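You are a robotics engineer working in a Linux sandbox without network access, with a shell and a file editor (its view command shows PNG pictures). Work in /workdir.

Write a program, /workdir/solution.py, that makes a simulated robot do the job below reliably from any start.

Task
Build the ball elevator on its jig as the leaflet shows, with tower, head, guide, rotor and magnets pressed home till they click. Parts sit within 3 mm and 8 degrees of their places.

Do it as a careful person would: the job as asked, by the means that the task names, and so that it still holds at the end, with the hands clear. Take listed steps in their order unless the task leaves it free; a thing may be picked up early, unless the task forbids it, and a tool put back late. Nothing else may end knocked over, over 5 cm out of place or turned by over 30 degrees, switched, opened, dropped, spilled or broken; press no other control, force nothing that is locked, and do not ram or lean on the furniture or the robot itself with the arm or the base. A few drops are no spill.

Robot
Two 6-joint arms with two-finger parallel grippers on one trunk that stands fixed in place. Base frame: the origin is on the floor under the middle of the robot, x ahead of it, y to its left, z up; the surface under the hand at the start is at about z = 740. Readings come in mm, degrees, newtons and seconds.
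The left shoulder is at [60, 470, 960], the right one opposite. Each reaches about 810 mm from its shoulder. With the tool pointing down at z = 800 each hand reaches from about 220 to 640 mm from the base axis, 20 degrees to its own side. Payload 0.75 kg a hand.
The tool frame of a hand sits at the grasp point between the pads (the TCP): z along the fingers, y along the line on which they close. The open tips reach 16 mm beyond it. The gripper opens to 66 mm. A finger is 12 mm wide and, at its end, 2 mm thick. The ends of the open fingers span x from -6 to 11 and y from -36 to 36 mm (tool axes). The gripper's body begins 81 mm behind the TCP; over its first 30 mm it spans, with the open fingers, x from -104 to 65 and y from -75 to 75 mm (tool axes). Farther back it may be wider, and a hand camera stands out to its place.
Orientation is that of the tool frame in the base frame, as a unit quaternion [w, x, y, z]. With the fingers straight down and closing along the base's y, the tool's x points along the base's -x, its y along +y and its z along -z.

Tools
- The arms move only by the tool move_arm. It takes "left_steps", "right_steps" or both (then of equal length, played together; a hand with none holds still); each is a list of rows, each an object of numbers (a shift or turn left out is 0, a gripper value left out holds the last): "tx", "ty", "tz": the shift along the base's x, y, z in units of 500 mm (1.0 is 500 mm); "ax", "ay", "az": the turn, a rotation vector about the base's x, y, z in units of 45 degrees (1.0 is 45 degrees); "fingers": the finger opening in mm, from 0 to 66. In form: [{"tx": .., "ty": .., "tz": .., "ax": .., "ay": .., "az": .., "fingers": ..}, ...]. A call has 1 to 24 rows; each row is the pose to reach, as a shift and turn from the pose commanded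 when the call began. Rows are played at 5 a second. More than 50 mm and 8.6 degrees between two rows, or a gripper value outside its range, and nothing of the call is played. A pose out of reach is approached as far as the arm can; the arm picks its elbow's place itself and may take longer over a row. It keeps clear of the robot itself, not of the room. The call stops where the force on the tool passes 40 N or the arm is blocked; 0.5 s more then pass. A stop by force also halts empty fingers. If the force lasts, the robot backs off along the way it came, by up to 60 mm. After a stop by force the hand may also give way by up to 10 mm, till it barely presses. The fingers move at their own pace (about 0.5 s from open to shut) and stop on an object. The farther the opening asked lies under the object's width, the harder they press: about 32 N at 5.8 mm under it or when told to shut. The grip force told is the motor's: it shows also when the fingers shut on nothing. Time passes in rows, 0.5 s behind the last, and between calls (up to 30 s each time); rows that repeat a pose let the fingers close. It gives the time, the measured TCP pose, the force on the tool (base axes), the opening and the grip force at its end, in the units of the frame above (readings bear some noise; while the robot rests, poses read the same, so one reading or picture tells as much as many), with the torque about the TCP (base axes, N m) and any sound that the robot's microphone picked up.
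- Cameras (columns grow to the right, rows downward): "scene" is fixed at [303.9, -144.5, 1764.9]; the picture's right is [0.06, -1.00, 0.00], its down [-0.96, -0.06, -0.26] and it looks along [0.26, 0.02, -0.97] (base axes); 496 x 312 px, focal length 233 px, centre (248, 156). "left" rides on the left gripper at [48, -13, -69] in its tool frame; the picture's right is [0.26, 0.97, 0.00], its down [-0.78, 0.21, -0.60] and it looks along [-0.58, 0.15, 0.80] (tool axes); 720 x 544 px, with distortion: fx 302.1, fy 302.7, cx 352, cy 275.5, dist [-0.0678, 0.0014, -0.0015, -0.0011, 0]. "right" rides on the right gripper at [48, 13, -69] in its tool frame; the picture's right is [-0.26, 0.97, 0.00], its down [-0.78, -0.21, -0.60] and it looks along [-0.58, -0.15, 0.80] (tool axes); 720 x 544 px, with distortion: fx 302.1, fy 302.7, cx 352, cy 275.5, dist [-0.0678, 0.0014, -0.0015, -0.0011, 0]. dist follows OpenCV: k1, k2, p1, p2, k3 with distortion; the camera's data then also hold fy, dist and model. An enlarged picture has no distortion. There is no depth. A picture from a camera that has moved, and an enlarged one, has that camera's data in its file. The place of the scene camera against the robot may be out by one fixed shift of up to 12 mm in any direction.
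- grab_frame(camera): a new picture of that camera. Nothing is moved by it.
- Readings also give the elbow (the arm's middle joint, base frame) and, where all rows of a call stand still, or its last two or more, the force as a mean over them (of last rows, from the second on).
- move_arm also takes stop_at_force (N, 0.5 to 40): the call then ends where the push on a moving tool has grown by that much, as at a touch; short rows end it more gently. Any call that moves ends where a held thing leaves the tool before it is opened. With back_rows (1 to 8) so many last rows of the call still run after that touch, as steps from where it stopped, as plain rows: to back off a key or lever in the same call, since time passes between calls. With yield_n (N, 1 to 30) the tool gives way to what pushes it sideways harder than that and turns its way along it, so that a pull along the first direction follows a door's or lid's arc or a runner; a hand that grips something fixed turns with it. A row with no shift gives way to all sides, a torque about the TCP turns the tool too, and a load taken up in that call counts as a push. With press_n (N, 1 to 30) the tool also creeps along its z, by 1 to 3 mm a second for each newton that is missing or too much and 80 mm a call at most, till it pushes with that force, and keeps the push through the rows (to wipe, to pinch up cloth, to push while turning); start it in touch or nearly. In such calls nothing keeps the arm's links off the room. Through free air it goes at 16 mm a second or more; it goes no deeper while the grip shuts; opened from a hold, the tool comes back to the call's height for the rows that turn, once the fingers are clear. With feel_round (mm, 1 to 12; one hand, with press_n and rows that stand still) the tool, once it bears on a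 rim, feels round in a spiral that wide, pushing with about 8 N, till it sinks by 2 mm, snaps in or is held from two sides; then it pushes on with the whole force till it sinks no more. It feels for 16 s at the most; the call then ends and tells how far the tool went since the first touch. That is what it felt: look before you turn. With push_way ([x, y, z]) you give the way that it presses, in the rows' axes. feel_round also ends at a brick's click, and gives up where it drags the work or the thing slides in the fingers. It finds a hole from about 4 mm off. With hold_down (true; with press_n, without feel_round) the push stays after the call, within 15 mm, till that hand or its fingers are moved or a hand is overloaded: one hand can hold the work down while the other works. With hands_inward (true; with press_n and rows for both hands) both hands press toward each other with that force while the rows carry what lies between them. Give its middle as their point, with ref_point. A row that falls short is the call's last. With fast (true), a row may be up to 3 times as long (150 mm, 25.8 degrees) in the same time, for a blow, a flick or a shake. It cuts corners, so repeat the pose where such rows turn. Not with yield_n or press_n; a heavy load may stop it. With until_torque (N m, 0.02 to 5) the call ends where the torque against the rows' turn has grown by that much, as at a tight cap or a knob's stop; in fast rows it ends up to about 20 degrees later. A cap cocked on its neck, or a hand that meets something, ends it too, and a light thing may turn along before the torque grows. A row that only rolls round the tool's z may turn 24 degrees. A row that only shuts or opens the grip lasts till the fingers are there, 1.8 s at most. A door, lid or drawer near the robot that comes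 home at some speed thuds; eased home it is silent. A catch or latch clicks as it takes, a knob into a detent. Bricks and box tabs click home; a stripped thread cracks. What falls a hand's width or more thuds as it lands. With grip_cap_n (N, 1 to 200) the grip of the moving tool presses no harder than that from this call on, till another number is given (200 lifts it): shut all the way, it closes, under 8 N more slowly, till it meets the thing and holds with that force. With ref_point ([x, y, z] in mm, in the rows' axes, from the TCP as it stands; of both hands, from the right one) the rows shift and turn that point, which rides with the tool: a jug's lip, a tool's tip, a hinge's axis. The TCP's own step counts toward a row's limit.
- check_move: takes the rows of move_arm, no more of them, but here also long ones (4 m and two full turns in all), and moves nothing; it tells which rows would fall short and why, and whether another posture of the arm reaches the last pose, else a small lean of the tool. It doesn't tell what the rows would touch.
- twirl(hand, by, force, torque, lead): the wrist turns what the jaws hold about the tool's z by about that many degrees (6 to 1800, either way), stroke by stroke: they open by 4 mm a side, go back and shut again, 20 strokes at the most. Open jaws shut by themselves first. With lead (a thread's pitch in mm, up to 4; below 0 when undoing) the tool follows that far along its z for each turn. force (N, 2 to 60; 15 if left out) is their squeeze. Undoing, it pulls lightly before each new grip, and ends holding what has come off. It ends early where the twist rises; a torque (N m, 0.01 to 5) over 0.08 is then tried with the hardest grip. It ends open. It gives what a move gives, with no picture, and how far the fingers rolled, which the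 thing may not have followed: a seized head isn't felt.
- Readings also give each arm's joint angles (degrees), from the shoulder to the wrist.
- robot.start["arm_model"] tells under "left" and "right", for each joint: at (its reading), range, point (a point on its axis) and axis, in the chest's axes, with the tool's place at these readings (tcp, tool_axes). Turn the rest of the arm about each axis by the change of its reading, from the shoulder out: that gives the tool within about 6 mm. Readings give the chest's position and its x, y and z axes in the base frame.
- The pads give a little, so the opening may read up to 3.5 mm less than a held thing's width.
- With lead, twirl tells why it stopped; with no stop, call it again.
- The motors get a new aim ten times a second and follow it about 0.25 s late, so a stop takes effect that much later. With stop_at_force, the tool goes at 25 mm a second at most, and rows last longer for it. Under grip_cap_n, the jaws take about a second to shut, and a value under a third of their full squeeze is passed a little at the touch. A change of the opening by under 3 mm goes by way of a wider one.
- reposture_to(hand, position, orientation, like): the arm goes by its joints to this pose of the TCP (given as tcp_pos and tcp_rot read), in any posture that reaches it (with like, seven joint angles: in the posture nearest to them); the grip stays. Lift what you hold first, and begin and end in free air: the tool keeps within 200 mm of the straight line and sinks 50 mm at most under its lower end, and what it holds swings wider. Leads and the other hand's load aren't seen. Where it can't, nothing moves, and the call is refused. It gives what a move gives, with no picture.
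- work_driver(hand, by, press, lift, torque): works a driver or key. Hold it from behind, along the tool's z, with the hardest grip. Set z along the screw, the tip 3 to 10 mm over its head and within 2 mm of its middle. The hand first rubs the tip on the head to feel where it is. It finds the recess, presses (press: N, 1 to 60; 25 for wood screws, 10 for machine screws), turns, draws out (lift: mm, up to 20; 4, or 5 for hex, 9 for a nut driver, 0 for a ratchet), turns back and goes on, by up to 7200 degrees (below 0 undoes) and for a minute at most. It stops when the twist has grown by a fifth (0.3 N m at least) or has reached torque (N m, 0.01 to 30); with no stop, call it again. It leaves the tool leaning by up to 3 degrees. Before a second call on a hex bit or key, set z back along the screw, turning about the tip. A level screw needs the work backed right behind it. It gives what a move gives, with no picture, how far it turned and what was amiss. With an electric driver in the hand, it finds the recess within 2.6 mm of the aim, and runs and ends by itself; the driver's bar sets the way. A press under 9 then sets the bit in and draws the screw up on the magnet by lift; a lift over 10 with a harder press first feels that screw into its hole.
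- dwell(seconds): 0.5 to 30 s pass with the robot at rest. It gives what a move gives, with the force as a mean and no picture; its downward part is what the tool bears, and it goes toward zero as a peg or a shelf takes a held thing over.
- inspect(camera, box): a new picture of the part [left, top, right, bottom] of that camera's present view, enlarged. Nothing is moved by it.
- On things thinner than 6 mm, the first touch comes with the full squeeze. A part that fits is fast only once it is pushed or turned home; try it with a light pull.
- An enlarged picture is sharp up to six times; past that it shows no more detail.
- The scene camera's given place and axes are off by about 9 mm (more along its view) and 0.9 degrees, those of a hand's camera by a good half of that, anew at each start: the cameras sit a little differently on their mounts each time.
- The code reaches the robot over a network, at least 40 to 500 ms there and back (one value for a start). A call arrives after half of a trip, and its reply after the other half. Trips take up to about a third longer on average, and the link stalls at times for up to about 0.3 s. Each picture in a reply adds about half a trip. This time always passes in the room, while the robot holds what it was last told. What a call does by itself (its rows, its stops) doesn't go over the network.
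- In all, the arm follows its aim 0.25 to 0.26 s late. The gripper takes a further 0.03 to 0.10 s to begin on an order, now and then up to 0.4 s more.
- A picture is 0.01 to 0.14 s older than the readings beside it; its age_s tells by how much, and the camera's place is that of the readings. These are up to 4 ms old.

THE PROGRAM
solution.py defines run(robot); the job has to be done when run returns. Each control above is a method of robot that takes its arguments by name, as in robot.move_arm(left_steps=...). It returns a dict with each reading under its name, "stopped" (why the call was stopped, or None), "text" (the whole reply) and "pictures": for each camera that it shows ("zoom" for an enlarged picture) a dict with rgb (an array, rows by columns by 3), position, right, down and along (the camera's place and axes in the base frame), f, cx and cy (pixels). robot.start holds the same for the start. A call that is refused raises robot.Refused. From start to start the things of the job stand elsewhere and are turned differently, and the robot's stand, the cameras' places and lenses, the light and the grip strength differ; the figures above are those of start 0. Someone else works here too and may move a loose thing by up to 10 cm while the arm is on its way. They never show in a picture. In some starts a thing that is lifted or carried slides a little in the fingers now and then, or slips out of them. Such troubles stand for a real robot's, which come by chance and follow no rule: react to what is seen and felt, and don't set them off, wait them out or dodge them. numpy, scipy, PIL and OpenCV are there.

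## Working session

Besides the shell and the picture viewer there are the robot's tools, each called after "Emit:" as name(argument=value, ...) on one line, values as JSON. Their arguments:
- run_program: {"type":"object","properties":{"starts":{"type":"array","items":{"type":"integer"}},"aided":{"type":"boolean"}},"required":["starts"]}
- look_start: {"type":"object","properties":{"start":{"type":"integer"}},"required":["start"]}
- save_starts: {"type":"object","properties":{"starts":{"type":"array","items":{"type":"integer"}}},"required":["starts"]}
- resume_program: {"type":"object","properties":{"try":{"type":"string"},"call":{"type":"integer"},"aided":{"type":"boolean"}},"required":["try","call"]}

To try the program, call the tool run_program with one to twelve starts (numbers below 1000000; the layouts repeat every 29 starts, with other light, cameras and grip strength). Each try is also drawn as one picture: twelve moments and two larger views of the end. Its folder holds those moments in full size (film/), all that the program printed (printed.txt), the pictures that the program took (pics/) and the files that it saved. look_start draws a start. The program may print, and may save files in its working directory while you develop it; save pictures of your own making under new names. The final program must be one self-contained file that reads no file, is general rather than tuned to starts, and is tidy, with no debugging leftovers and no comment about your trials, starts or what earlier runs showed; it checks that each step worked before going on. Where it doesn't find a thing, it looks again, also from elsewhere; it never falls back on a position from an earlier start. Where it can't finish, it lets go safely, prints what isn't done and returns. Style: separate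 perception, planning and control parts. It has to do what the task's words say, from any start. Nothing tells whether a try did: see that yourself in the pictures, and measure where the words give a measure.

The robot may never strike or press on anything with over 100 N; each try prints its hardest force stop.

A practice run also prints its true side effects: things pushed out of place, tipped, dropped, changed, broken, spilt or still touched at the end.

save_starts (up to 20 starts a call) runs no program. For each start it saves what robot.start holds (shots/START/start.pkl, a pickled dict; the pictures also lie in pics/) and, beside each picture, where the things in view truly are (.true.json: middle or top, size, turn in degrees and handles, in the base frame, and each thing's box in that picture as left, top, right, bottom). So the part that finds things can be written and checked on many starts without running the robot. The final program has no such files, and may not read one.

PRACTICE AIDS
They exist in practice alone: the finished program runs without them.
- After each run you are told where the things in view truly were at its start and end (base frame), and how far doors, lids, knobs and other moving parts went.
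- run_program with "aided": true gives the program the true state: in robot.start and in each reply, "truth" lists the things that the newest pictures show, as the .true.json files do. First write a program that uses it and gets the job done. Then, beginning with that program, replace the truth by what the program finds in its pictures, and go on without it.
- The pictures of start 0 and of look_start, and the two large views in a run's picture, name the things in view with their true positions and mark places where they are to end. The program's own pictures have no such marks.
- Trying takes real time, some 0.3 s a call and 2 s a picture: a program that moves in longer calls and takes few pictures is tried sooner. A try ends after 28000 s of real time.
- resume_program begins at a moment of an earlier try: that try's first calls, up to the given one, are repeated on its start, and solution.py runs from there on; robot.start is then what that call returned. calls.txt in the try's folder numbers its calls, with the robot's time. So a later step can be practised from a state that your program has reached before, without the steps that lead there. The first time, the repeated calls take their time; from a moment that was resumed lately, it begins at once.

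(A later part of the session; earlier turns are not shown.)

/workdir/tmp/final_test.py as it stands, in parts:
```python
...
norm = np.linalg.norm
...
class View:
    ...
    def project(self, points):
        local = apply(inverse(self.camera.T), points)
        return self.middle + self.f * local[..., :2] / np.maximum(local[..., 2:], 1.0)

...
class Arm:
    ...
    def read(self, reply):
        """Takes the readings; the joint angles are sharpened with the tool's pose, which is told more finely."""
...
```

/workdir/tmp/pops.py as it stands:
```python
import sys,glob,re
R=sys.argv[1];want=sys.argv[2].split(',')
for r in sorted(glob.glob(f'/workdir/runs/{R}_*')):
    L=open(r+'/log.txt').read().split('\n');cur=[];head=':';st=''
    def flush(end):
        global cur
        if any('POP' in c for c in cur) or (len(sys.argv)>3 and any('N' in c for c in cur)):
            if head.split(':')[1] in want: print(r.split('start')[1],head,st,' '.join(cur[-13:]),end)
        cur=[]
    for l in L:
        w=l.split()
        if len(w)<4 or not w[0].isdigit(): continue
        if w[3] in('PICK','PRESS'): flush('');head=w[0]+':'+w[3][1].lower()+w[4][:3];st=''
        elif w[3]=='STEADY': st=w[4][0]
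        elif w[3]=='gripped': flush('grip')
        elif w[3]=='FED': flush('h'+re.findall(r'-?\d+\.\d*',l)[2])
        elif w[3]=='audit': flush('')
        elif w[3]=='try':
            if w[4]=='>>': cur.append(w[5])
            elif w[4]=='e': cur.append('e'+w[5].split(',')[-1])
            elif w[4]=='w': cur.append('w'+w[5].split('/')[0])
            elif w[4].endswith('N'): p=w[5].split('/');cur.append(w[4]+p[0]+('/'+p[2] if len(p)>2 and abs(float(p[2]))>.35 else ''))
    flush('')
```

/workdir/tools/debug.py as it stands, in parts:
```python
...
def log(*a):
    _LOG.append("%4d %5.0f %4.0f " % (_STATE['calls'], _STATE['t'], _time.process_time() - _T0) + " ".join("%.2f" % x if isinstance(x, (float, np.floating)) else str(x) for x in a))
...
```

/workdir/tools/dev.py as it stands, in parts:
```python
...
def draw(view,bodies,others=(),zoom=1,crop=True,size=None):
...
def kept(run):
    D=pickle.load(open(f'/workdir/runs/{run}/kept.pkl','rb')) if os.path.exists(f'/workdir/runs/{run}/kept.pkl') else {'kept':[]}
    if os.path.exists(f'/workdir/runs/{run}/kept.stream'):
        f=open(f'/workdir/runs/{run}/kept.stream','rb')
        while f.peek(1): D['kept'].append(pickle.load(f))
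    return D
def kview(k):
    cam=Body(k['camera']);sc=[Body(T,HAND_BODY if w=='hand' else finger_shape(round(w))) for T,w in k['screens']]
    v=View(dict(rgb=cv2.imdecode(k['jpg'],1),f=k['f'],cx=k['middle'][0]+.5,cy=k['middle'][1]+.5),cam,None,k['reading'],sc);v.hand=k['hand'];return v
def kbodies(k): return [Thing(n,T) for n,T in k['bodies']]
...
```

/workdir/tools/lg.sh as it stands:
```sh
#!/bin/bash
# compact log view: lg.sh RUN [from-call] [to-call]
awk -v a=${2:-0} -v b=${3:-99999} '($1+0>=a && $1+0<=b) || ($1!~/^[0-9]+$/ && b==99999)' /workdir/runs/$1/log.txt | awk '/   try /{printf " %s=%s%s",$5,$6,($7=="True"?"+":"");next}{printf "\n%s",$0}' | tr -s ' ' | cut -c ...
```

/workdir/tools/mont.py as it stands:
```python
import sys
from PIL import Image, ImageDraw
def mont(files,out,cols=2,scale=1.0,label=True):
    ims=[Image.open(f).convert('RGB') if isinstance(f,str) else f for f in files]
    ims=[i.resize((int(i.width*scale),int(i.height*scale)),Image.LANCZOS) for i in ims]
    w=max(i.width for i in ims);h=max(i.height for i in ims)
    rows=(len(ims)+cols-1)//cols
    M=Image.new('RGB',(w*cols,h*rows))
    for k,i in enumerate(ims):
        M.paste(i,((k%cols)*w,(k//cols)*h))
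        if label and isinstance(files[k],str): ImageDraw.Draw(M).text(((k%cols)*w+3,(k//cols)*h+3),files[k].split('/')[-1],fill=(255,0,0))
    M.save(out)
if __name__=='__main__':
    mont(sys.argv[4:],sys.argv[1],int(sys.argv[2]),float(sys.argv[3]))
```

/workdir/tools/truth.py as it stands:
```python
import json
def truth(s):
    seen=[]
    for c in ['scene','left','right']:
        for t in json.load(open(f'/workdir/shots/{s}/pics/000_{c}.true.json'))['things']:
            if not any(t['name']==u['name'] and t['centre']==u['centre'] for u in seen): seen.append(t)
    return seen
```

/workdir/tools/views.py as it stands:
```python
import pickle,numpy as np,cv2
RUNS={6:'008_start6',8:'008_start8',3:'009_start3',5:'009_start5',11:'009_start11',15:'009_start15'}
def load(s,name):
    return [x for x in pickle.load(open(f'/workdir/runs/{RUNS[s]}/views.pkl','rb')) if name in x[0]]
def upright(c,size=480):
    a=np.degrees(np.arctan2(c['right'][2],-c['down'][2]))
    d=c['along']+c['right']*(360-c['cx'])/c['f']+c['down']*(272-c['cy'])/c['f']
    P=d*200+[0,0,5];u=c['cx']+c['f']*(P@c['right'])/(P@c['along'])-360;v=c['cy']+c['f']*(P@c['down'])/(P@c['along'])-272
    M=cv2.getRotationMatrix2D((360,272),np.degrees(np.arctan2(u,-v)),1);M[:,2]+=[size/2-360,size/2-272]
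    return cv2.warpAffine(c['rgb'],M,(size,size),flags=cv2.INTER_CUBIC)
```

```bash
cd /workdir; cat > tmp/au.py <<'EOF'
import sys,re
for a in sys.argv[2:]:
    s,lo,hi=a.split(':')
    for l in open(f'/workdir/runs/{sys.argv[1]}_start{s}/log.txt'):
        w=l.split()
        if len(w)>4 and w[3]=='audit' and int(lo)<=int(w[0])<=int(hi):
            d=sorted([w[i:i+4] for i in range(5,len(w),4)],key=lambda p:'footowheaguirotmagcovmot'.index(p[0]))
            print(s,w[0],'c'+w[4],' '.join('%s %s %s'%(p[0][0].upper()+p[1],p[2][1:],p[3]) for p in d if p[0] not in('mot','cov')))
EOF
python3 tmp/au.py 046 3:640:820 2:740:1060 16:600:970 9:790:1230 11:820:1110 6:790:1150; sed -n 28,146p src/20_shapes.py
```

```text
3 650 c4 F90 -0.1 0.4/1 T75 0.1 0.2/1 H83 0.2 0.3/0 G79 -0.2 0.5/0 R96 -0.1 0.1/0
3 743 c4 F89 -0.1 0.4/1 T57 -0.7 1.1/5 H11 -0.4 0.9/1 G37 4.1 4.2/9 R66 -7.5 7.5/2 M26 3.6 3.6/8
3 759 c4 F93 -0.1 0.5/0 T86 2.1 2.2/6 H47 -2.4 2.9/2 G45 3.8 4.4/11 R60 -5.4 5.4/1 M89 0.9 1.4/6
3 786 c5 F89 0.4 0.8/1 T74 -0.0 0.1/1 H78 1.9 2.0/8 G83 -0.2 0.5/0 R95 1.0 1.0/1 M47 0.0 0.0/0
3 818 c5 F88 0.4 0.9/1 T70 -0.0 0.1/1 H80 0.2 0.2/1 G82 -0.3 0.5/1 R98 -0.0 0.0/0 M54 0.0 0.0/0
2 750 c4 F87 -0.1 0.4/0 T82 0.1 0.3/1 H84 0.4 0.4/0 G86 -0.2 0.5/0 R91 -0.2 0.2/0
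2 835 c4 F85 -0.3 0.5/0 T80 0.1 0.1/0 H83 0.6 0.6/1 G88 -0.1 0.3/1 R94 0.1 0.2/0 M64 0.2 1.0/6
2 863 c4 F88 -0.1 0.5/0 T73 -0.0 0.1/1 H82 0.4 0.5/1 G87 -0.1 0.4/0 R94 0.0 0.1/0 M94 0.1 0.2/1
2 887 c3 F88 -0.1 0.5/0 T77 0.0 0.3/1 H83 0.1 0.2/0 G93 -0.1 0.3/0 R92 -0.2 0.2/0 M94 0.2 0.6/1
2 912 c4 F86 -0.1 0.3/0 T78 -0.1 0.2/1 H81 0.4 0.5/0 G90 -0.1 0.3/1 R95 0.2 0.2/0 M96 0.1 0.6/2
2 956 c4 F88 -0.4 0.4/0 T76 0.6 0.6/1 H82 0.2 0.2/0 G85 -0.2 0.3/0 R93 0.0 0.1/0 M92 0.0 0.0/0
2 999 c4 F87 -0.1 0.5/0 T77 0.0 0.0/0 H83 0.4 0.4/0 G94 -0.2 0.7/1 R94 0.0 0.1/0 M93 0.0 0.0/0
2 1027 c4 F87 -0.2 0.3/1 T78 0.2 0.4/1 H85 0.2 0.6/1 G92 -0.1 0.3/0 R93 0.6 0.6/0 M93 0.0 0.0/0
2 1052 c5 F86 -0.2 0.3/1 T75 0.1 0.1/0 H83 0.3 0.3/1 G88 -0.1 0.3/0 R92 0.1 0.1/0 M92 0.0 0.0/0
16 613 c4 F87 -0.1 0.4/1 T64 0.1 0.2/1 H74 0.3 0.4/0 G93 -0.3 0.5/2 R93 -0.1 0.1/0
16 724 c3 F86 -0.0 0.4/1 T79 -0.0 0.2/1 H86 0.2 0.3/0 G92 -0.0 0.5/0 R99 0.1 0.1/0 M92 0.1 1.1/4
16 754 c3 F91 0.3 0.6/1 T65 -0.2 0.2/1 H75 0.3 0.4/0 G79 -0.7 0.9/2 R91 0.1 0.1/0 M71 0.2 0.6/6
16 795 c3 F88 -0.0 0.4/1 T72 0.2 0.3/1 H76 0.2 0.3/1 G93 0.0 0.5/1 R93 -0.1 0.1/0 M70 0.0 0.0/0
16 818 c2 F86 -0.1 0.4/1 T74 0.1 0.3/1 H76 1.1 1.1/3 G-1 0.5 0.8/2 R92 0.1 0.1/0 M57 0.0 0.2/1
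16 849 c3 F85 -0.0 0.3/1 T65 0.1 0.2/1 H74 0.4 0.4/1 G74 -0.1 0.5/2 R93 0.0 0.0/0 M73 -0.1 0.1/1
16 897 c3 F85 0.2 0.3/1 T70 0.2 0.3/1 H76 0.3 0.3/1 G90 -0.3 0.9/0 R94 -0.1 0.2/0 M76 0.0 0.1/1
16 921 c3 F85 -0.2 0.3/1 T71 0.2 0.3/1 H69 0.4 0.5/1 G88 0.5 1.0/1 R92 -0.0 0.2/0 M84 0.0 0.1/1
16 963 c5 F89 -0.0 0.4/1 T65 0.2 0.3/1 H74 0.4 0.4/1 G80 -0.2 0.7/0 R94 -0.2 0.2/0 M63 0.0 0.0/0
9 794 c4 F73 -0.2 0.4/1 T76 0.1 0.2/1 H70 0.5 0.5/1 G78 -0.1 0.4/1 R96 0.0 0.0/0
9 884 c4 F85 -0.2 0.2/1 T79 -0.1 0.1/1 H84 0.5 0.5/1 G98 0.0 0.4/1 R99 0.2 0.2/0 M93 0.2 0.9/3
9 912 c4 F90 0.1 0.2/1 T74 0.1 0.1/1 H72 0.2 0.2/1 G75 -0.1 0.6/1 R96 0.6 0.6/1 M93 -0.4 0.5/14
9 959 c4 F83 0.3 0.7/1 T76 -0.0 0.1/1 H84 0.4 0.4/1 G90 -0.5 1.1/3 R96 -0.1 0.1/0 M53 0.0 0.0/0
9 987 c4 F76 0.3 0.9/1 T74 0.0 0.1/1 H72 0.2 0.3/1 G88 -0.1 1.2/3 R99 -0.2 0.2/0 M55 0.0 0.0/0
9 1038 c5 F80 -0.4 0.4/1 T77 0.2 0.3/1 H69 0.5 0.5/1 G78 -0.0 0.5/1 R96 0.1 0.2/0 M57 0.0 0.0/0
9 1130 c3 F81 0.4 0.9/1 T42 0.8 0.9/3 H21 5.4 5.5/3 G55 -3.2 3.4/7 R35 -1.6 1.6/2 M33 2.7 2.8/4 M22 -12.0 12.5/26
9 1145 c3 F90 -0.0 0.4/0 T58 -0.7 1.0/5 H18 8.4 9.2/9 G55 -3.4 4.1/14 R39 -5.6 5.6/2 M26 6.2 7.0/17 M41 -6.1 6.3/32
9 1222 c3 F79 -0.4 0.7/1 T65 0.3 0.4/1 H66 0.8 0.9/2 G88 -0.0 0.4/0
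11 830 c6 F88 -0.1 0.3/1 T78 0.2 0.3/0 H79 0.3 0.4/1 G87 -0.3 0.5/1 R96 0.0 0.1/0 M84 0.0 0.0/0 M74 0.0 0.0/0
11 914 c5 F91 -0.2 0.4/1 T84 0.1 0.1/1 H81 0.2 0.2/1 G89 -0.1 0.2/2 R99 1.2 1.2/0 M66 -0.0 0.6/8 M73 0.0 0.4/2
11 973 c5 F85 -0.1 0.3/1 T81 0.3 0.3/0 H79 0.2 0.2/1 G84 -0.3 0.6/2 R96 0.0 0.1/0 M91 0.0 0.0/0 M76 0.1 0.3/1
11 1001 c5 F85 -0.1 0.3/1 T81 0.2 0.3/1 H78 0.2 0.2/1 G83 -0.3 0.6/1 R97 0.1 0.1/0 M84 0.0 0.0/0 M77 0.2 0.4/1
11 1025 c5 F84 -0.1 0.4/1 T86 0.2 0.3/1 H86 1.3 1.3/4 G83 -0.4 0.7/2 R94 0.3 0.3/1 M75 0.0 0.0/0 M19 -1.4 1.8/13
11 1039 c5 F96 -0.3 0.4/0 T82 0.2 0.3/0 H94 1.1 1.1/4 G97 -0.0 0.5/2 R99 0.6 0.6/1 M82 0.0 0.0/0 M33 -0.6 2.1/9
11 1110 c5 F86 0.0 0.2/0 T84 0.2 0.2/1 H80 0.4 0.5/1 G91 -0.7 1.5/4 R97 0.3 0.3/0 M91 0.0 0.0/0
6 795 c4 F86 0.4 0.7/1 T79 -0.1 0.2/0 H93 0.1 0.2/0 G77 -0.1 0.4/0 R97 -0.1 0.2/0
6 901 c3 F86 -0.1 0.4/1 T76 -0.1 0.1/0 H92 0.3 0.3/0 G98 0.5 0.9/1 R97 -0.1 0.1/0 M87 0.1 0.4/2
6 929 c3 F88 -0.1 0.2/1 T79 -0.0 0.1/0 H88 0.2 0.2/0 G96 0.5 0.9/1 R97 0.0 0.1/0 M88 0.1 0.3/2
6 953 c3 F85 -0.1 0.3/1 T78 -0.0 0.1/0 H92 0.3 0.3/0 G94 0.9 1.0/2 R97 0.0 0.0/0 M87 0.1 0.3/2
6 998 c3 F86 -0.1 0.3/1 T80 0.0 0.1/1 H90 0.4 0.5/1 G90 -0.1 0.4/1 R97 0.1 0.1/0 M83 0.0 0.0/0
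6 1050 c5 F87 -0.1 0.2/1 T80 -0.0 0.1/1 H89 0.7 0.8/2 G99 -0.0 0.4/1 R96 0.2 0.2/0 M83 0.0 0.0/0
6 1148 c6 F87 0.0 0.5/1 T81 -0.1 0.2/1 H89 0.7 0.7/1 G79 -0.2 0.4/0 R96 0.1 0.1/0 M85 0.0 0.0/0 M80 -0.0 0.0/0
    body = np.vstack([prism(mirrored([(-45, 14), (-30, 29), (40, 29), (45, 24)]), 1.45, 14),
                      prism(mirrored([(-43.5, 13.4), (-29.4, 27.5), (39.4, 27.5), (43.5, 23.4)]), 0, 0)])
    socket = prism(mirrored([(11.3, 14.3), (31.8, 10.2)]), 5.1, 20)
    ramp = prism([(-22.15, 12.5), (8.3, 10.15), (8.3, 20), (-22.15, 20)], -16.25, -1.75, 0)
    groove = np.vstack([prism(circle(8, (0, 19.75)), -45.1, -45.1, 0), prism(circle(8, (0, 18.5)), -16, -16, 0)])
    return Shape(carved([body], socket, ramp, groove), "plain", 1.3)


def tower_shape():
    arch = np.vstack([circle(6.9, (0, 29.35)), [(-6.9, 5.65), (6.9, 5.65)]])
    body = carved([prism(rounded(-14.52, 14.52, -21, 21, 1.4), 0, 62.3)],
                  box(-20, 20, -8.27, 8.27, 54.3, 80), box(-11.87, 20, -10.27, 10.27, 54.3, 80),
                  box(8.97, 12.23, -13.25, 13.25, 42.5, 80), box(8.97, 20, -8, 8, 42.5, 80),
                  box(-11.25, 5.25, 13.1, 18.15, 54.5, 80), box(-8.72, 2.72, -18.15, -13.1, 54.5, 80),
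                  prism(arch, -20, 20, 0))
    return Shape(body + [tenon(mirrored([(-10, 14), (10, 10.05)]), 9.3, 1.15)])


def head_shape():
    waist = box(-11.45, 11.45, -13.15, 13.5, 28.6, 28.6)
    legs = carved([np.vstack([box(-11.45, 11.45, -21, 21, 0, 11.9), waist])], box(-20, 20, -10.5, 10.5, -1, 8.4))
    top = carved([np.vstack([waist, box(-21.45, 15.05, -16.05, 24.1, 47, 56.8)])],
                 prism(mirrored([(-17.28, 4.28), (-0.76, 3.02)]) + (0, 15.6), 48.6, 80),
                 prism(circle(8.23, (0, 62.36)), -40, 40, 0))
    tenons = [tenon(oblong(-8, 8, 13.35, 17.9), 8, 0.95), tenon(oblong(-5.45, 5.45, -17.9, -13.35), 8, 0.95)]
    return Shape(legs + top + tenons)


def cover_shape():
    plate = np.vstack([box(0, 2.65, -12.95, 12.95, 0.9, 34), box(0.9, 1.75, -11.9, 11.9, 0, 0)])
    return Shape([plate, box(0, 9.4, -12.95, 12.95, 23.45, 34)], "green", 0.8)


def guide_shape():
    outer = [(-12.5, 3.93), (-19.95, 0.61), (-25.06, -4.96), (-28.73, -12.54), (-30.79, -20.41), (-31.17, -26.75)]
    inner = [(-12.5, -5.5), (-14.02, -7.97), (-17.07, -9.35), (-19.68, -14.08), (-24.6, -23.57), (-26.24, -28.49)]
    wall = [prism(outer[i:i + 2] + inner[i:i + 2], 0, 13.2) for i in range(5)]
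    peg = tenon(mirrored([(-8.1, 3.97), (8.1, 2.83)]), 8.1, 1.0)
    return Shape(wall + [box(-13.15, 10, -7.45, 5.85, 0, 13.2), peg], "green", 0.8)


def motor_shape():
    can = prism(circle(10.26), 13.77, 30.64, 0)
    can = clipped(clipped(can, np.array([0, 0, 1, -8.08])), np.array([0, 0, -1, -8.08]))
    cap = prism(oblong(-6.35, 6.35, -8.2, 8.2) + oblong(-10.04, 10.04, -3.1, 3.1), 30.64, 34, 0)
    plates = [prism(rounded(-8.2, 8.2, -8.2, 8.2, 0.8), x, x + 1.08, 0) for x in (0, 6.15, 12.69)]
    shaft = np.vstack([prism(circle(2.05), -9.8, 0, 0), prism(circle(1.0), -10.5, 0, 0)])
    pieces = [can, cap, shaft, prism(circle(4.14), -1.02, 0, 0), box(0, 13.77, -7.3, 7.3, -6.4, 6.4)] + plates
    return Shape([0.98 * piece for piece in pieces], "plain", 0.8)


def rotor_shape():
    """The rotor lies on its back, with the knob along +z."""
    ring = carved([prism(circle(7.85, (ROTOR_ARM, 0)), 0, 9.6)], prism(circle(5.1, (ROTOR_ARM, 0)), 2.95, 20))
    arm = ring + [box(0, ROTOR_ARM - 6, -4.83, 4.83, 0, 9.6)]
    arms = [apply(turn(Z * angle), piece) for angle in (0, 120, 240) for piece in arm]
    return Shape(arms + [prism(circle(10.85), 0, 9.6), prism(circle(7.78), 9.6, 22.5)], "green", 1.2)


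def tray_shape(holders):
    rim = carved([prism(rounded(-110, 110, -110, 110, 6), 0, 10)], prism(rounded(-107, 107, -107, 107, 3), 4, 20))
    return Shape(rim + holders, "plain", 3.0)


RINGS = [(-80, 72), (-40, 72), (0, 72)]
SHAPES = {
    "jig": jig_shape(), "foot": foot_shape(), "tower": tower_shape(), "cover": cover_shape(),
    "motor": motor_shape(), "head": head_shape(), "guide": guide_shape(), "rotor": rotor_shape(),
    "magnet": Shape([np.vstack([prism(circle(5), 0.7, 14.3), prism(circle(4.3), 0, 15)])], "plain", 0.8),
    "leaflet": Shape([prism([(-96, 0), (96, 0), (38, 265)], -210, 210, 1)], "plain", 6.0),
    "table": Shape([box(-400, 400, -625, 625, -25, 0)], "plain", 20.0),
    "dark tray": tray_shape([box(64, 77, 35.5, 73, 4, 19)]),
    "white tray": tray_shape([prism(rounded(24, 86, 38, 90, 4), 4, 13)] + [prism(circle(9, c, 12), 4, 9) for c in RINGS]),
}
PARTS = ("foot", "tower", "cover", "motor", "head", "guide", "rotor", "magnet", "magnet", "magnet")
LEVEL = ("rotor", "magnet")   # these go in level, while the other hand steadies the elevator

# How each part joins the elevator: what it goes into and at which pose, how deep it goes along its own -z, the point
# that goes in first and how far aside (x, y) that still finds its hole, the push (N) that it needs at most, whether it
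# clicks, and its play (mm, degrees) once it is in.
Join = namedtuple("Join", "host seat depth nose leeway force clicks play")
JOINS = {
    "foot": Join("jig", shift(z=9), 5, (0, 0, 0), (1.2, 1.2), 4, False, (0.4, 0.4, 0.2, 0.4, 0.3, 0.5)),
    "tower": Join("foot", shift(21.55, 0, 15), 8.3, (0, 0, -9), (1.1, 1.1), 9, True, (0.2, 0.2, 0.3, 0.4, 0.4, 0.6)),
    "cover": Join("tower", shift(9.35, 0, 42.45), 19.8, (1.3, 0, 0), (0.55, 1.1), 4, False, (0.3, 0.3, 0.2, 0.5, 0.8, 0.5)),
    "motor": Join("tower", shift(-23.9, 0, 62.3), 8, (12, 0, -8), (1, 0.45), 4, False, (0.6, 0.3, 0.3, 0.6, 1.5, 0.8)),
    "head": Join("tower", shift(-3, 0, 62.6), 7.7, (0, 0, -8), (0.9, 0.9), 14, True, (0.2, 0.2, 0.4, 0.5, 0.6, 0.5)),
    "guide": Join("head", shift(-8.8, 15.8, 56.8), 8.1, (0, 0, -8.1), (1, 1), 6, True, (0.3, 0.3, 0.3, 1, 1, 1)),
    "rotor": Join("motor", pose((-1.3, 0, 0), axes_from(-X, -Y)), 9, (0, 0, 0), (1, 1), 5, True, (0.2, 0.2, 0.5, 0.5, 0.5, 3)),
    "magnet": Join("rotor", shift(ROTOR_ARM, 0, 2.95), 6.65, (0, 0, 0), (0.8, 0.8), 2.7, True, (0.2, 0.2, 0.5, 1.5, 1.5, 1)),
}
USUAL_RESTS = {"cover": 5, "guide": 12, "magnet": 2}


def twins(kind):
    """The turns that leave a part as it looks."""
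    if kind == "rotor":
        return [turn(Z * angle) for angle in (0, 120, 240)]
    return [np.eye(4)] + [turn(X * 180)] * (kind == "motor") + [turn_about((0, 0, 7.5), X * 180)] * (kind == "magnet")


FINGER_END = np.vstack([box(-1.23, 8.66, 0, 1.69, 15.26, 15.26), box(-17.58, 17.81, 4.59, 21.62, -30, -30)])
FINGER_BACK = [np.vstack([box(-16, 15.5, 3.2, 17.5, -24, -24), box(-24, 27, 4, 26, -42, -50), box(-21, 20, 5, 26, -58, -58)]),
               box(-21, 19, 0, 24, -81, -56)]
HAND_BODY = Shape([box(-20, 16, -74, 74, -103, -78), box(-28, 26, -28, 28, -230, -100), box(-110, -28, -22, 22, -138, -96),
                   box(16, 70, -26, 26, -100, -68)], "black")
PAD = np.array([3.7, 0, 13.5])
WIDE_OPEN = 66.0


@lru_cache(maxsize=32)
def finger_shape(opening, whole=True):
    """Both fingers in the tool frame; without their back parts, they keep only the edges that are exact."""
    pieces = [FINGER_END] + FINGER_BACK * whole
    shape = Shape([(piece + Y * opening / 2) * (1, side, 1) for piece in pieces for side in (1, -1)], "black", 0.7)
    if not whole:
        shape.edges = tuple(a[shape.edges[0][:, 2] > -18] for a in shape.edges)
    return shape
```

```bash
cd /workdir; export OMP_NUM_THREADS=1; cat tmp/mg2.py; python3 tmp/pops.py 045 imag all | grep " t " | awk '{k=$1 $2; if(n[k]++<2){s="";for(i=(NF>9?NF-6:4);i<=NF;i++)s=s" "$i; print $1,$2,s}}' | sed 's/:imag//' | cut -c1-100
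```

```text
exec(open('/workdir/tools/dev.py').read())
import re
KIND=sys.argv[1]
for r in sorted(glob.glob('/workdir/runs/%s_*'%sys.argv[2])):
    r=r.split('/')[-1];L=open(f'/workdir/runs/{r}/log.txt').read().split('\n')
    if not any('FED '+KIND in l for l in L): continue
    K=[k for k in kept(r)['kept'] if k['tag']=='line'];s=''
    for l in L:
        w=l.split()
        if 'PICK' in l or 'STEADY' in l: s=''
        if 'try >>' in l: s+=w[-1]+' '
        if 'try e ' in l: s+='e'+w[-1]+' '
        if re.search(r'try \d+N',l): s+=w[-2].replace('0N','')+w[-1].split('/')[0]+' '
        if 'FED '+KIND in l:
            d=[float(x) for x in re.findall(r'-?\d+\.\d*',l)[:6]]
            k=[k for k in K if k['call']<=int(w[0])][-1];B=kbodies(k);m=B[-1];ro=[b for b in B if b.kind==JOINS[KIND].host][0];tw=[b for b in B if b.kind=='tower'][0]
            S=min((ro.T@turn(Z*a)@JOINS[KIND].seat for a in(0,120,240)),key=lambda S:norm(S[:3,3]-m.T[:3,3]))
            ax=(inverse(S)@m.T)[:2,2]/RAD; rt=(S[:3,:3].T@-tw.T[:3,0])[:2]/RAD
            tool=inverse(tw.T)@k['screens'][0][0]
            print(r[4:].replace('start',''),w[0],'lo' if m.T[2,3]<800 else 'up','h%.1f'%d[2],'m%.0f,%.0f r%.0f,%.0f'%(*ax,*rt),'z%.1f,%.1f,%.1f x%.1f'%(*tool[:3,2],tool[2,0]),'|',s)
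        if 'FED' in l: s=''
10 844  0N3.3 2N0.8 1N-0.4 1N-0.8 SNAP 3N-1.1 h-0.3
10 908  0N7.7 0N5.7 0N5.6 2N5.5
10 1157  e1.0 e.4 e.1 e.6 POP e-.2 h5.
10 1157  0N6.3 0N6.1 2N5.9
10 1422  e1.1 e.5 POP e-.0 h9.
11 1093  0N0.5 0N0.1 2N-1.4 2N-2.7 2N-2.9 4N-3.7 h0.7
11 1093  0N1.0 2N0.7 4N-0.3 4N-0.8 5N-1.0 h-0.9
13 863  0N3.8 0N2.6 0N2.1 2N-0.5 1N-2.3 1N-3.2 h-2.4
13 863  0N-3.1 h-3.1
13 1040  0N2.5 0N0.9 0N-0.1 0N-0.5 SNAP 2N-1.9 h-0.3
13 1171  0N0.8 0N0.0 0N-0.7 0N-1.0 SNAP 2N-2.4 h-0.
14 945  0N2.5 0N1.3 0N0.8 2N0.3 SNAP 4N-1.6 h-3.8
14 1017  0N2.1 0N1.6 0N0.3 0N-0.2 SNAP 2N-1.4 h-0.2
14 1121  e-.9 e-2.1 0N1.4 0N0.1 SNAP 0N-1.5 h-0.
15 568  0N1.9 0N0.9 0N0.4 0N0.3 SNAP 2N-1.0 h-1.3
15 653  2N1.1 2N0.5 2N0.4 4N-0.9 4N-1.3 4N-1.5 h0.3
15 653  0N1.1 2N0.5 2N0.3 4N-0.1 5N-0.4 5N-0.6 h0.4
15 1109  0N2.4 0N1.6 0N1.4 2N-1.0 SNAP 1N-1.3 h0.3
15 1235  0N8.3 0N7.0 0N6.6 2N5.1 2N5.1
15 1359  0N7.0 0N6.3 0N5.8 0N5.3 2N5.2
17 640  0N3.0 0N2.7 2N0.9 2N-0.1 SNAP 2N-1.1 h-1.2
17 750  0N4.5 0N4.2 2N1.1/-0.4 1N-0.9/-0.4 SNAP 1N-1.6 h0.
17 863  0N2.7 0N1.6 0N1.0 0N0.7 SNAP 2N-1.9 h0.1
3 728  2N-1.0 1N-1.1 3N-1.9 3N-2.2 4N-2.6 4N-2.8 h1.
3 728  0N1.7 SNAP 2N0.8 h-0.2
3 804  1N-0.1 1N-0.9 1N-0.9 3N-1.9 3N-2.3 4N-2.4 h1.
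3 804  2N0.8 4N0.5 5N0.2 POP 5N-0.4 SNAP h0.9
3 1207  0N3.8 2N1.4 1N-0.4 1N-0.6 SNAP 3N-1.6 h-0.2
6 1278  2N1.6 2N0.8 2N0.1 SNAP 2N-0.4 POP h0.5
8 707  e-1.4 e-4.4 0N1.8 0N1.7 SNAP 2N1.0 h0.5
8 771  0N4.5 2N0.7/-0.5 1N-0.6/-0.6 1N-0.5/-0.4 SNAP 3N-1.9 h-0.2
8 866  0N2.7 0N1.5 0N0.3 0N-0.7 SNAP 0N-1.6/0.4 h-0.4
9 804  e.1 e-1.4 e-5.6 0N-0.1 SNAP 0N-0.5 h-1.4
9 870  0N0.2 0N-0.2 2N-1.5 2N-1.6 4N-1.9 4N-2.1 h0.5
9 870  0N1.2/0.4 2N0.8 4N-0.5 4N-1.0/-0.4 5N-1.0/-0.5 h0.3
```

```bash
cd /workdir; export OMP_NUM_THREADS=1; W=200 tools/lg.sh 046_start1 945 1030 | cut -c1-170; cat tools/show.py | head -20; python3 tools/show.py 046_start1 line 945 1020 5 300; grep -n "5 \* Z\|6 \* Z\|-Z \*" tmp/src_045/80_handling.py | cut -c1-200
```

```text
 945 1593 132 line up 0.91 [-0.3 -0.7 -0. ] q=86/87
 951 1600 134 line up 0.91 [-0.7 1.3 0.3] [ 0.1 0.2 -1.9 -0.4 1.8 0. ] ma2=18 ma0=74 ma1=81
 951 1600 134 STEADY head 1.26 [-0.5 0. -0.87] [-3. 4. 51.5]
 955 1608 135 line up 0.90 [0.3 1.5 0.4] t=-1.0,-.6,2.7 t=-.1,.2,.9
 960 1615 136 line up 0.90 [0.5 1.3 0.3] t=-.5,-.3,.3
 964 1622 136 gripped head 39.40 40.15 [ 1.28 0.17 -0.33 0.04 0.23 -0.05] q=78/86
 966 1623 136 hold magnet 8.70 [ 0.9 -0.1 -1.8 0.1 -1.3 -0. ]
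 968 1623 136 line up 0.92 [0.2 1.1 0.5] t=.4,-.6,-.1 t=-.9,-.6,.2 t=-.1,-.0,-.2 e=.3,.5,-.7 e=.4,.0,-2.2 0N=3.1/0.3/-0.1 0N=1.6/0.5/0.0 0N=0.2/0.3/0.0 0N=-1.4/0.8/0.1 0N
 987 1645 137 line up 0.87 [0.4 0.8 0.8] 
 987 1645 137 FED magnet [ 2.8 1. -5.2 1.4 -2.8 0.3] 5 0 q=51/82
 989 1648 137 hold magnet 8.70 [-0.2 -0.1 -0. -0.1 1.8 0. ]
 991 1648 138 line up 0.93 [0.7 0.7 0.9] t=.0,-.8,-.2 t=-.3,-.7,.3 t=-.2,-.5,-.1 e=.8,-.1,-.7 e=1.0,.7,-2.1 0N=3.4/0.5/0.0 0N=2.0/1.1/0.0 0N=0.1/0.8/0.0 0N=-1.3/0.6/0.0 0
1010 1672 138 hold magnet 8.70 [ 4. -0.7 -7.3 0.9 0. 0.4]
1012 1672 139 line up 0.88 [1. 1. 0.7] 
1012 1672 139 FED magnet [-0.8 -0. 1.2 1.1 -3.9 -0.4] 5 0 0N=0.6/2.6/0.0 0N=0.5/2.4/0.2 2N=-0.5/2.7/0.0 2N=-0.9/2.9/-0.0 4N=-1.4/2.9/0.2 4N=-1.8/3.1/0.1 4N=-2.3/3.0/-0.0 
1025 1686 139 hold magnet 8.70 [-0.1 0.1 -0.2 -0.1 5.1 0.2]
1027 1686 140 line up 0.87 [1.1 1.7 0.2] 
1027 1686 140 FED magnet [-0.5 -0. 0.3 1.6 -1.3 0.4] 7 1

# show.py RUN tags from to [cols] [size] [raw]
import sys
exec(open('/workdir/tools/dev.py').read())
a=sys.argv
D=kept(a[1]);ks=[k for k in D['kept'] if int(a[3])<=k['call']<=int(a[4]) and k['tag'] in a[2].split(',')]
print([(k['tag'],k['call'],k['hand']) for k in ks])
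cols=int(a[5]) if len(a)>5 else 3;size=int(a[6]) if len(a)>6 else 480
if os.path.exists('/workdir/tmp/a.png'): os.remove('/workdir/tmp/a.png')
mont([draw(kview(k),[] if len(a)>7 else kbodies(k),kbodies(k),crop=False,size=size) for k in ks],'/workdir/tmp/a.png',cols)
[('line', 945, 'left'), ('line', 945, 'left'), ('line', 951, 'left'), ('line', 951, 'left'), ('line', 951, 'right'), ('line', 955, 'right'), ('line', 955, 'right'), ('line', 960, 'right'), ('line', 960, 'right'), ('line', 968, 'left'), ('line', 968, 'left'), ('line', 987, 'left'), ('line', 987, 'left'), ('line', 991, 'left'), ('line', 991, 'left'), ('line', 1012, 'left'), ('line', 1012, 'left')]
```

View /workdir/tmp/a.png

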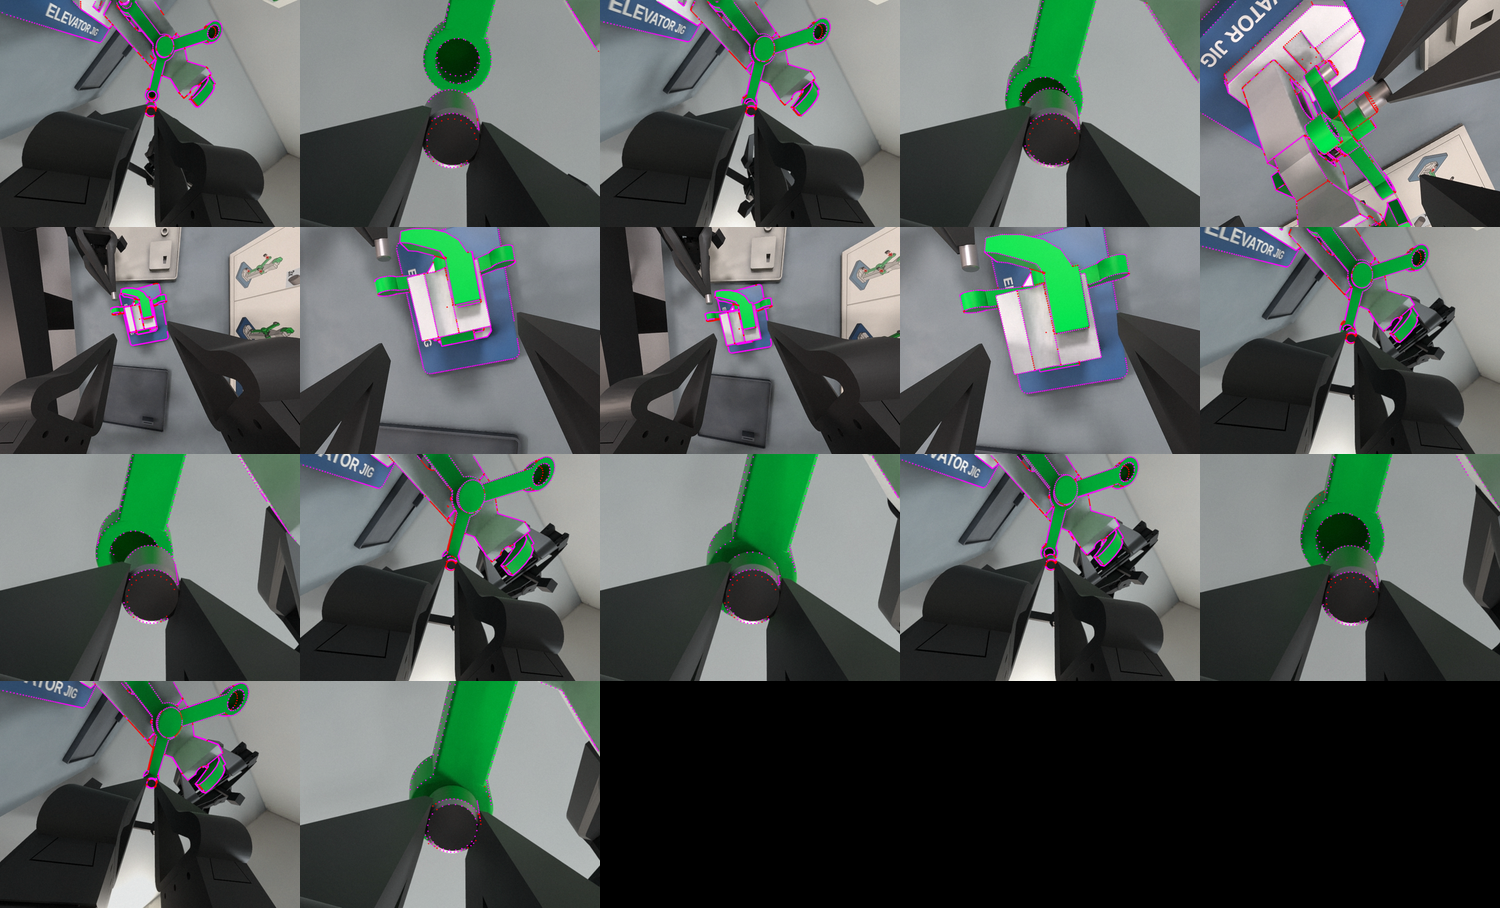

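```bash
cd /workdir; export OMP_NUM_THREADS=1; sed -n '/^def hold_tie/,$p' src/40_finding.py; grep -n "def sight_tie" -A6 src/40_finding.py | head -8; for d in runs/046_*; do echo "${d#runs/046_start}: $(grep -E "PICK magnet|hold magnet|STEADY|FED magnet|SET DOWN" $d/log.txt | sed -n '/PICK magnet/,$p' | tr -d '[]' | awk '$4=="PICK"{printf " |%s",$1} $4=="STEADY"{printf " S"} $4=="FED"{printf " F"} $4=="SET"{printf " D"} $4=="hold"{printf " %s:%s,%s,%d",$1,$7,$9,$11}')"; done | cut -c1-700; diff tmp/src_045/80_handling.py src/80_handling.py | grep -n "^<.*Z" | cut -c1-170 | head
```

```text
def hold_tie(part, tool, slack=1.0):
    """What the pads allow a held part: to slide between them, and to turn about the line on which they close."""
    twist = 4.0 if part.kind == "rotor" else 0.5 if part.kind == "magnet" else 1.5
    spreads = np.array([2 * slack, 0.3, 2 * slack, twist, 5 * slack, twist])
    return Tie(part, spreads, to=tool, axes=inverse(part.T) @ tool.T @ pose(PAD))


def sight_tie(part, tool, eye):
    """What one camera leaves open of a held part's pose: mostly how far away it is."""
    frame = inverse(part.T) @ pose(part.centre, axes_from(unit(part.centre - eye), tool.T[:3, 1]))
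    return Tie(part, (0.2, 0.2, 2.5, 1, 2, 1), to=tool, axes=frame)


def find_in_hand(view, kind, in_hand, others):
    """A held part's pose in the tool frame, from a view by that hand's camera: as it was, unless another is plainly better."""
    tool = Body(inverse(view.limb.mount), on=view.camera)
    trials = [(max(0.42, quality(view, Thing(kind, in_hand, tool), others) + 0.06), in_hand)]
    for x, z, angle in [(0, 0, 0)] + list(itertools.product((0, -4, 4), (0, 5, -5), (0, -12, 12, -26, 26))):
        part = Thing(kind, shift(x, 0, z) @ turn_about(PAD, Y * angle) @ in_hand, tool)
        fit([(view, part)], [part], [hold_tie(part, tool)], (2.5, 1.6, 1, 0.6)[2 * (len(trials) == 1):], others, 150)
        trials.append((quality(view, part, others) - 0.008 * norm(apply(part.local @ inverse(in_hand), PAD) - PAD), part.local))
        if max(trials, key=first)[0] > {2: 0.88, 3: 0.75, 7: 0.7}.get(len(trials), 1):
            break
    log("   try q", "%d/%d" % (100 * trials[0][0] - 6, 100 * max(trials[1:], key=first)[0]))
    return max(trials, key=first)[1]
439:def sight_tie(part, tool, eye):
440-    """What one camera leaves open of a held part's pose: mostly how far away it is."""
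441-    frame = inverse(part.T) @ pose(part.centre, axes_from(unit(part.centre - eye), tool.T[:3, 1]))
442-    return Tie(part, (0.2, 0.2, 2.5, 1, 2, 1), to=tool, axes=frame)
443-
444-
445-def find_in_hand(view, kind, in_hand, others):
1:  |861 875:1.3,-0.9,0 S F |927 940:-2.8,6.3,4 943:-0.1,0.4,0 S 966:0.9,-1.8,-1 F 989:-0.2,-0.,1 1010:4.,-7.3,0 F 1025:-0.1,-0.2,5 F |1039 1051:0.5,-0.8,0 S F
10:  |621 635:-0.6,-1.5,-1 S 662:1.3,-1.9,9 F F F D 731:-0.4,1.7,-4 |745 757:0.8,-3.2,-11 D 759:0.5,1.8,18 |774 S F |837 849:-0.2,-1.4,0 S F |905 918:0.4,-0.3,0 S 960:1.2,-3.8,21 F 964:0.4,-1.4,-15 983:0.8,0.7,21 F 987:-1.7,-2.7,-21
11:  |695 708:-0.,-1.5,1 S F |761 773:0.2,-1.1,0 776:-0.4,1.3,0 S F |830 843:0.2,-0.5,0 S F D 917:1.2,-2.8,0 S |1110 1122:-0.6,-1.,0 S 1146:-0.5,0.5,-4 F 1153:0.,-0.3,0 F 1163:-0.,-1.8,-10 D 1188:0.3,1.,1 |1232 1245:-0.1,-0.4,0 S F 1298:0.2,-1.6,4 F 1309:-0.5,-0.8,0 F
13:  |711 D |744 |768 781:-1.9,3.5,5 D |799 813:1.4,-0.6,0 S F |868 S F |936 S F
15:  |602 614:-3.1,4.7,-4 617:-0.,0.1,0 S 643:0.7,-2.2,2 F |670 683:0.4,-1.1,0 S F |736 749:-1.2,-1.3,0 S F
16:  |613 |638 S F F S S S |963 975:0.2,-0.3,0 S F |1026 S F
18:  |544 557:-0.,-0.2,1 S F |607 S F |671 684:-0.2,-2.,0 S S D |763 775:-0.3,-1.1,0 S S D |860 872:-0.6,-1.2,0 874:0.2,0.2,0 S F
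2:  |750 764:0.7,-0.8,0 S F F S S |1052 1065:0.8,-0.7,0 1068:-0.2,-0.3,0 S F |1118 1132:1.8,-2.1,0 S F
3:  |650 662:0.2,-0.7,0 S F F F |818 830:0.3,-0.3,0 S F |888 S 949:4.1,-6.8,-2 F 953:-6.,4.9,-18
4:  |652 665:-0.3,-0.3,0 D |684 696:1.1,-1.1,-2 S 723:0.2,-0.6,0 741:0.7,-0.4,13 F |754 766:-0.,-0.5,0 D |784 798:-0.3,-1.6,0 S 849:0.7,2.1,30 F F F 873:-1.4,0.1,-23 891:-2.5,-5.8,26 F D 928:-1.6,-1.2,-10 |1012 1027:-0.5,-1.1,0 S 1074:2.2,-3.4,-6 F D S |1204 1218:0.6,-0.8,0 S 1245:1.7,-1.6,23 D 1275:-1.5,0.2,-7 |1288 1300:0.8,-0.8,0 S F D 1356:0.1,-0.5,-2 |1369 1382:0.3,-1.3,0 1390:-0.4,0.7,0 S F 1441:-0.1,-0.5,2 S F D |1507
6:  |795 808:1.1,-1.,0 D |825 837:1.5,-1.1,0 S F F F S S |1050 1063:-1.,2.2,7 D |1080 1095:1.1,-1.,0 S F |1148 1161:0.5,-0.4,0 D 1163:0.3,-0.1,0 |1180 1193:-0.8,1.7,4 1196:-1.5,3.5,0 S F F F F 1331:-1.1,1.9,3 S 1353:2.5,-5.1,-1 F 1376:0.2,-0.9,-5 F 1399:1.8,-2.2,3 1419:-0.,-2.1,-4 F F D 1493:-1.,2.,0
9:  |794 808:1.3,-0.9,-4 811:0.1,0.3,4 S 836:0.2,-0.4,0 850:0.,-0.1,0 F F S S |1038 1051:0.3,-1.2,0 S F F F S S |1448 1460:0.8,-1.1,0 S F D 1517:0.3,-0.5,-3 |1554 1566:-2.3,4.7,-4 1569:1.2,-4.8,4 S F D 1621:0.4,-0.4,-3
22:<         costs, twists = hold_costs(arm.limb, part.kind, holds, part.T, 0 * Z, self.space(arm, [part], other))
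77:<                 aims[holder] = holder.bearing_aim(stand, 0 * way, -(lever * force + counter) * way - 4 * Z, apply(stand, PAD))
```

```bash
cd /workdir; export OMP_NUM_THREADS=1; cat > tmp/hz.py <<'EOF'
exec(open('/workdir/tools/dev.py').read())
ims=[];C={}
for a in sys.argv[3:]:
    s,c=a.split(':');K=C.setdefault(s,None) or kept(f'{sys.argv[1]}_start{s}')['kept'];C[s]=K
    k=min((k for k in K if k['tag']=='hold'),key=lambda k:abs(k['call']-int(c)));v=kview(k);B=kbodies(k)
    im=draw(v,B,B,crop=False,zoom=1);p=v.project(B[0].centre);r=15*v.f/norm(B[0].centre-v.eye)
    im=np.array(im.crop((int(p[0]-r),int(p[1]-r),int(p[0]+r),int(p[1]+r))).resize((300,300),Image.LANCZOS));cv2.putText(im,'%s:%d'%(s,k['call']),(3,14),0,.5,(255,255,0));ims.append(Image.fromarray(im))
mont(ims,'/workdir/tmp/a.png',int(sys.argv[2]))
EOF
python3 tmp/hz.py 046 5 10:918 10:960 4:723 4:741 4:798 4:849 4:873 4:891 3:925 3:949 10:640 10:662 4:1222 4:1245 1:940 6:1196 15:614 2:1065 16:975 13:885
```

```text
(no output)
```

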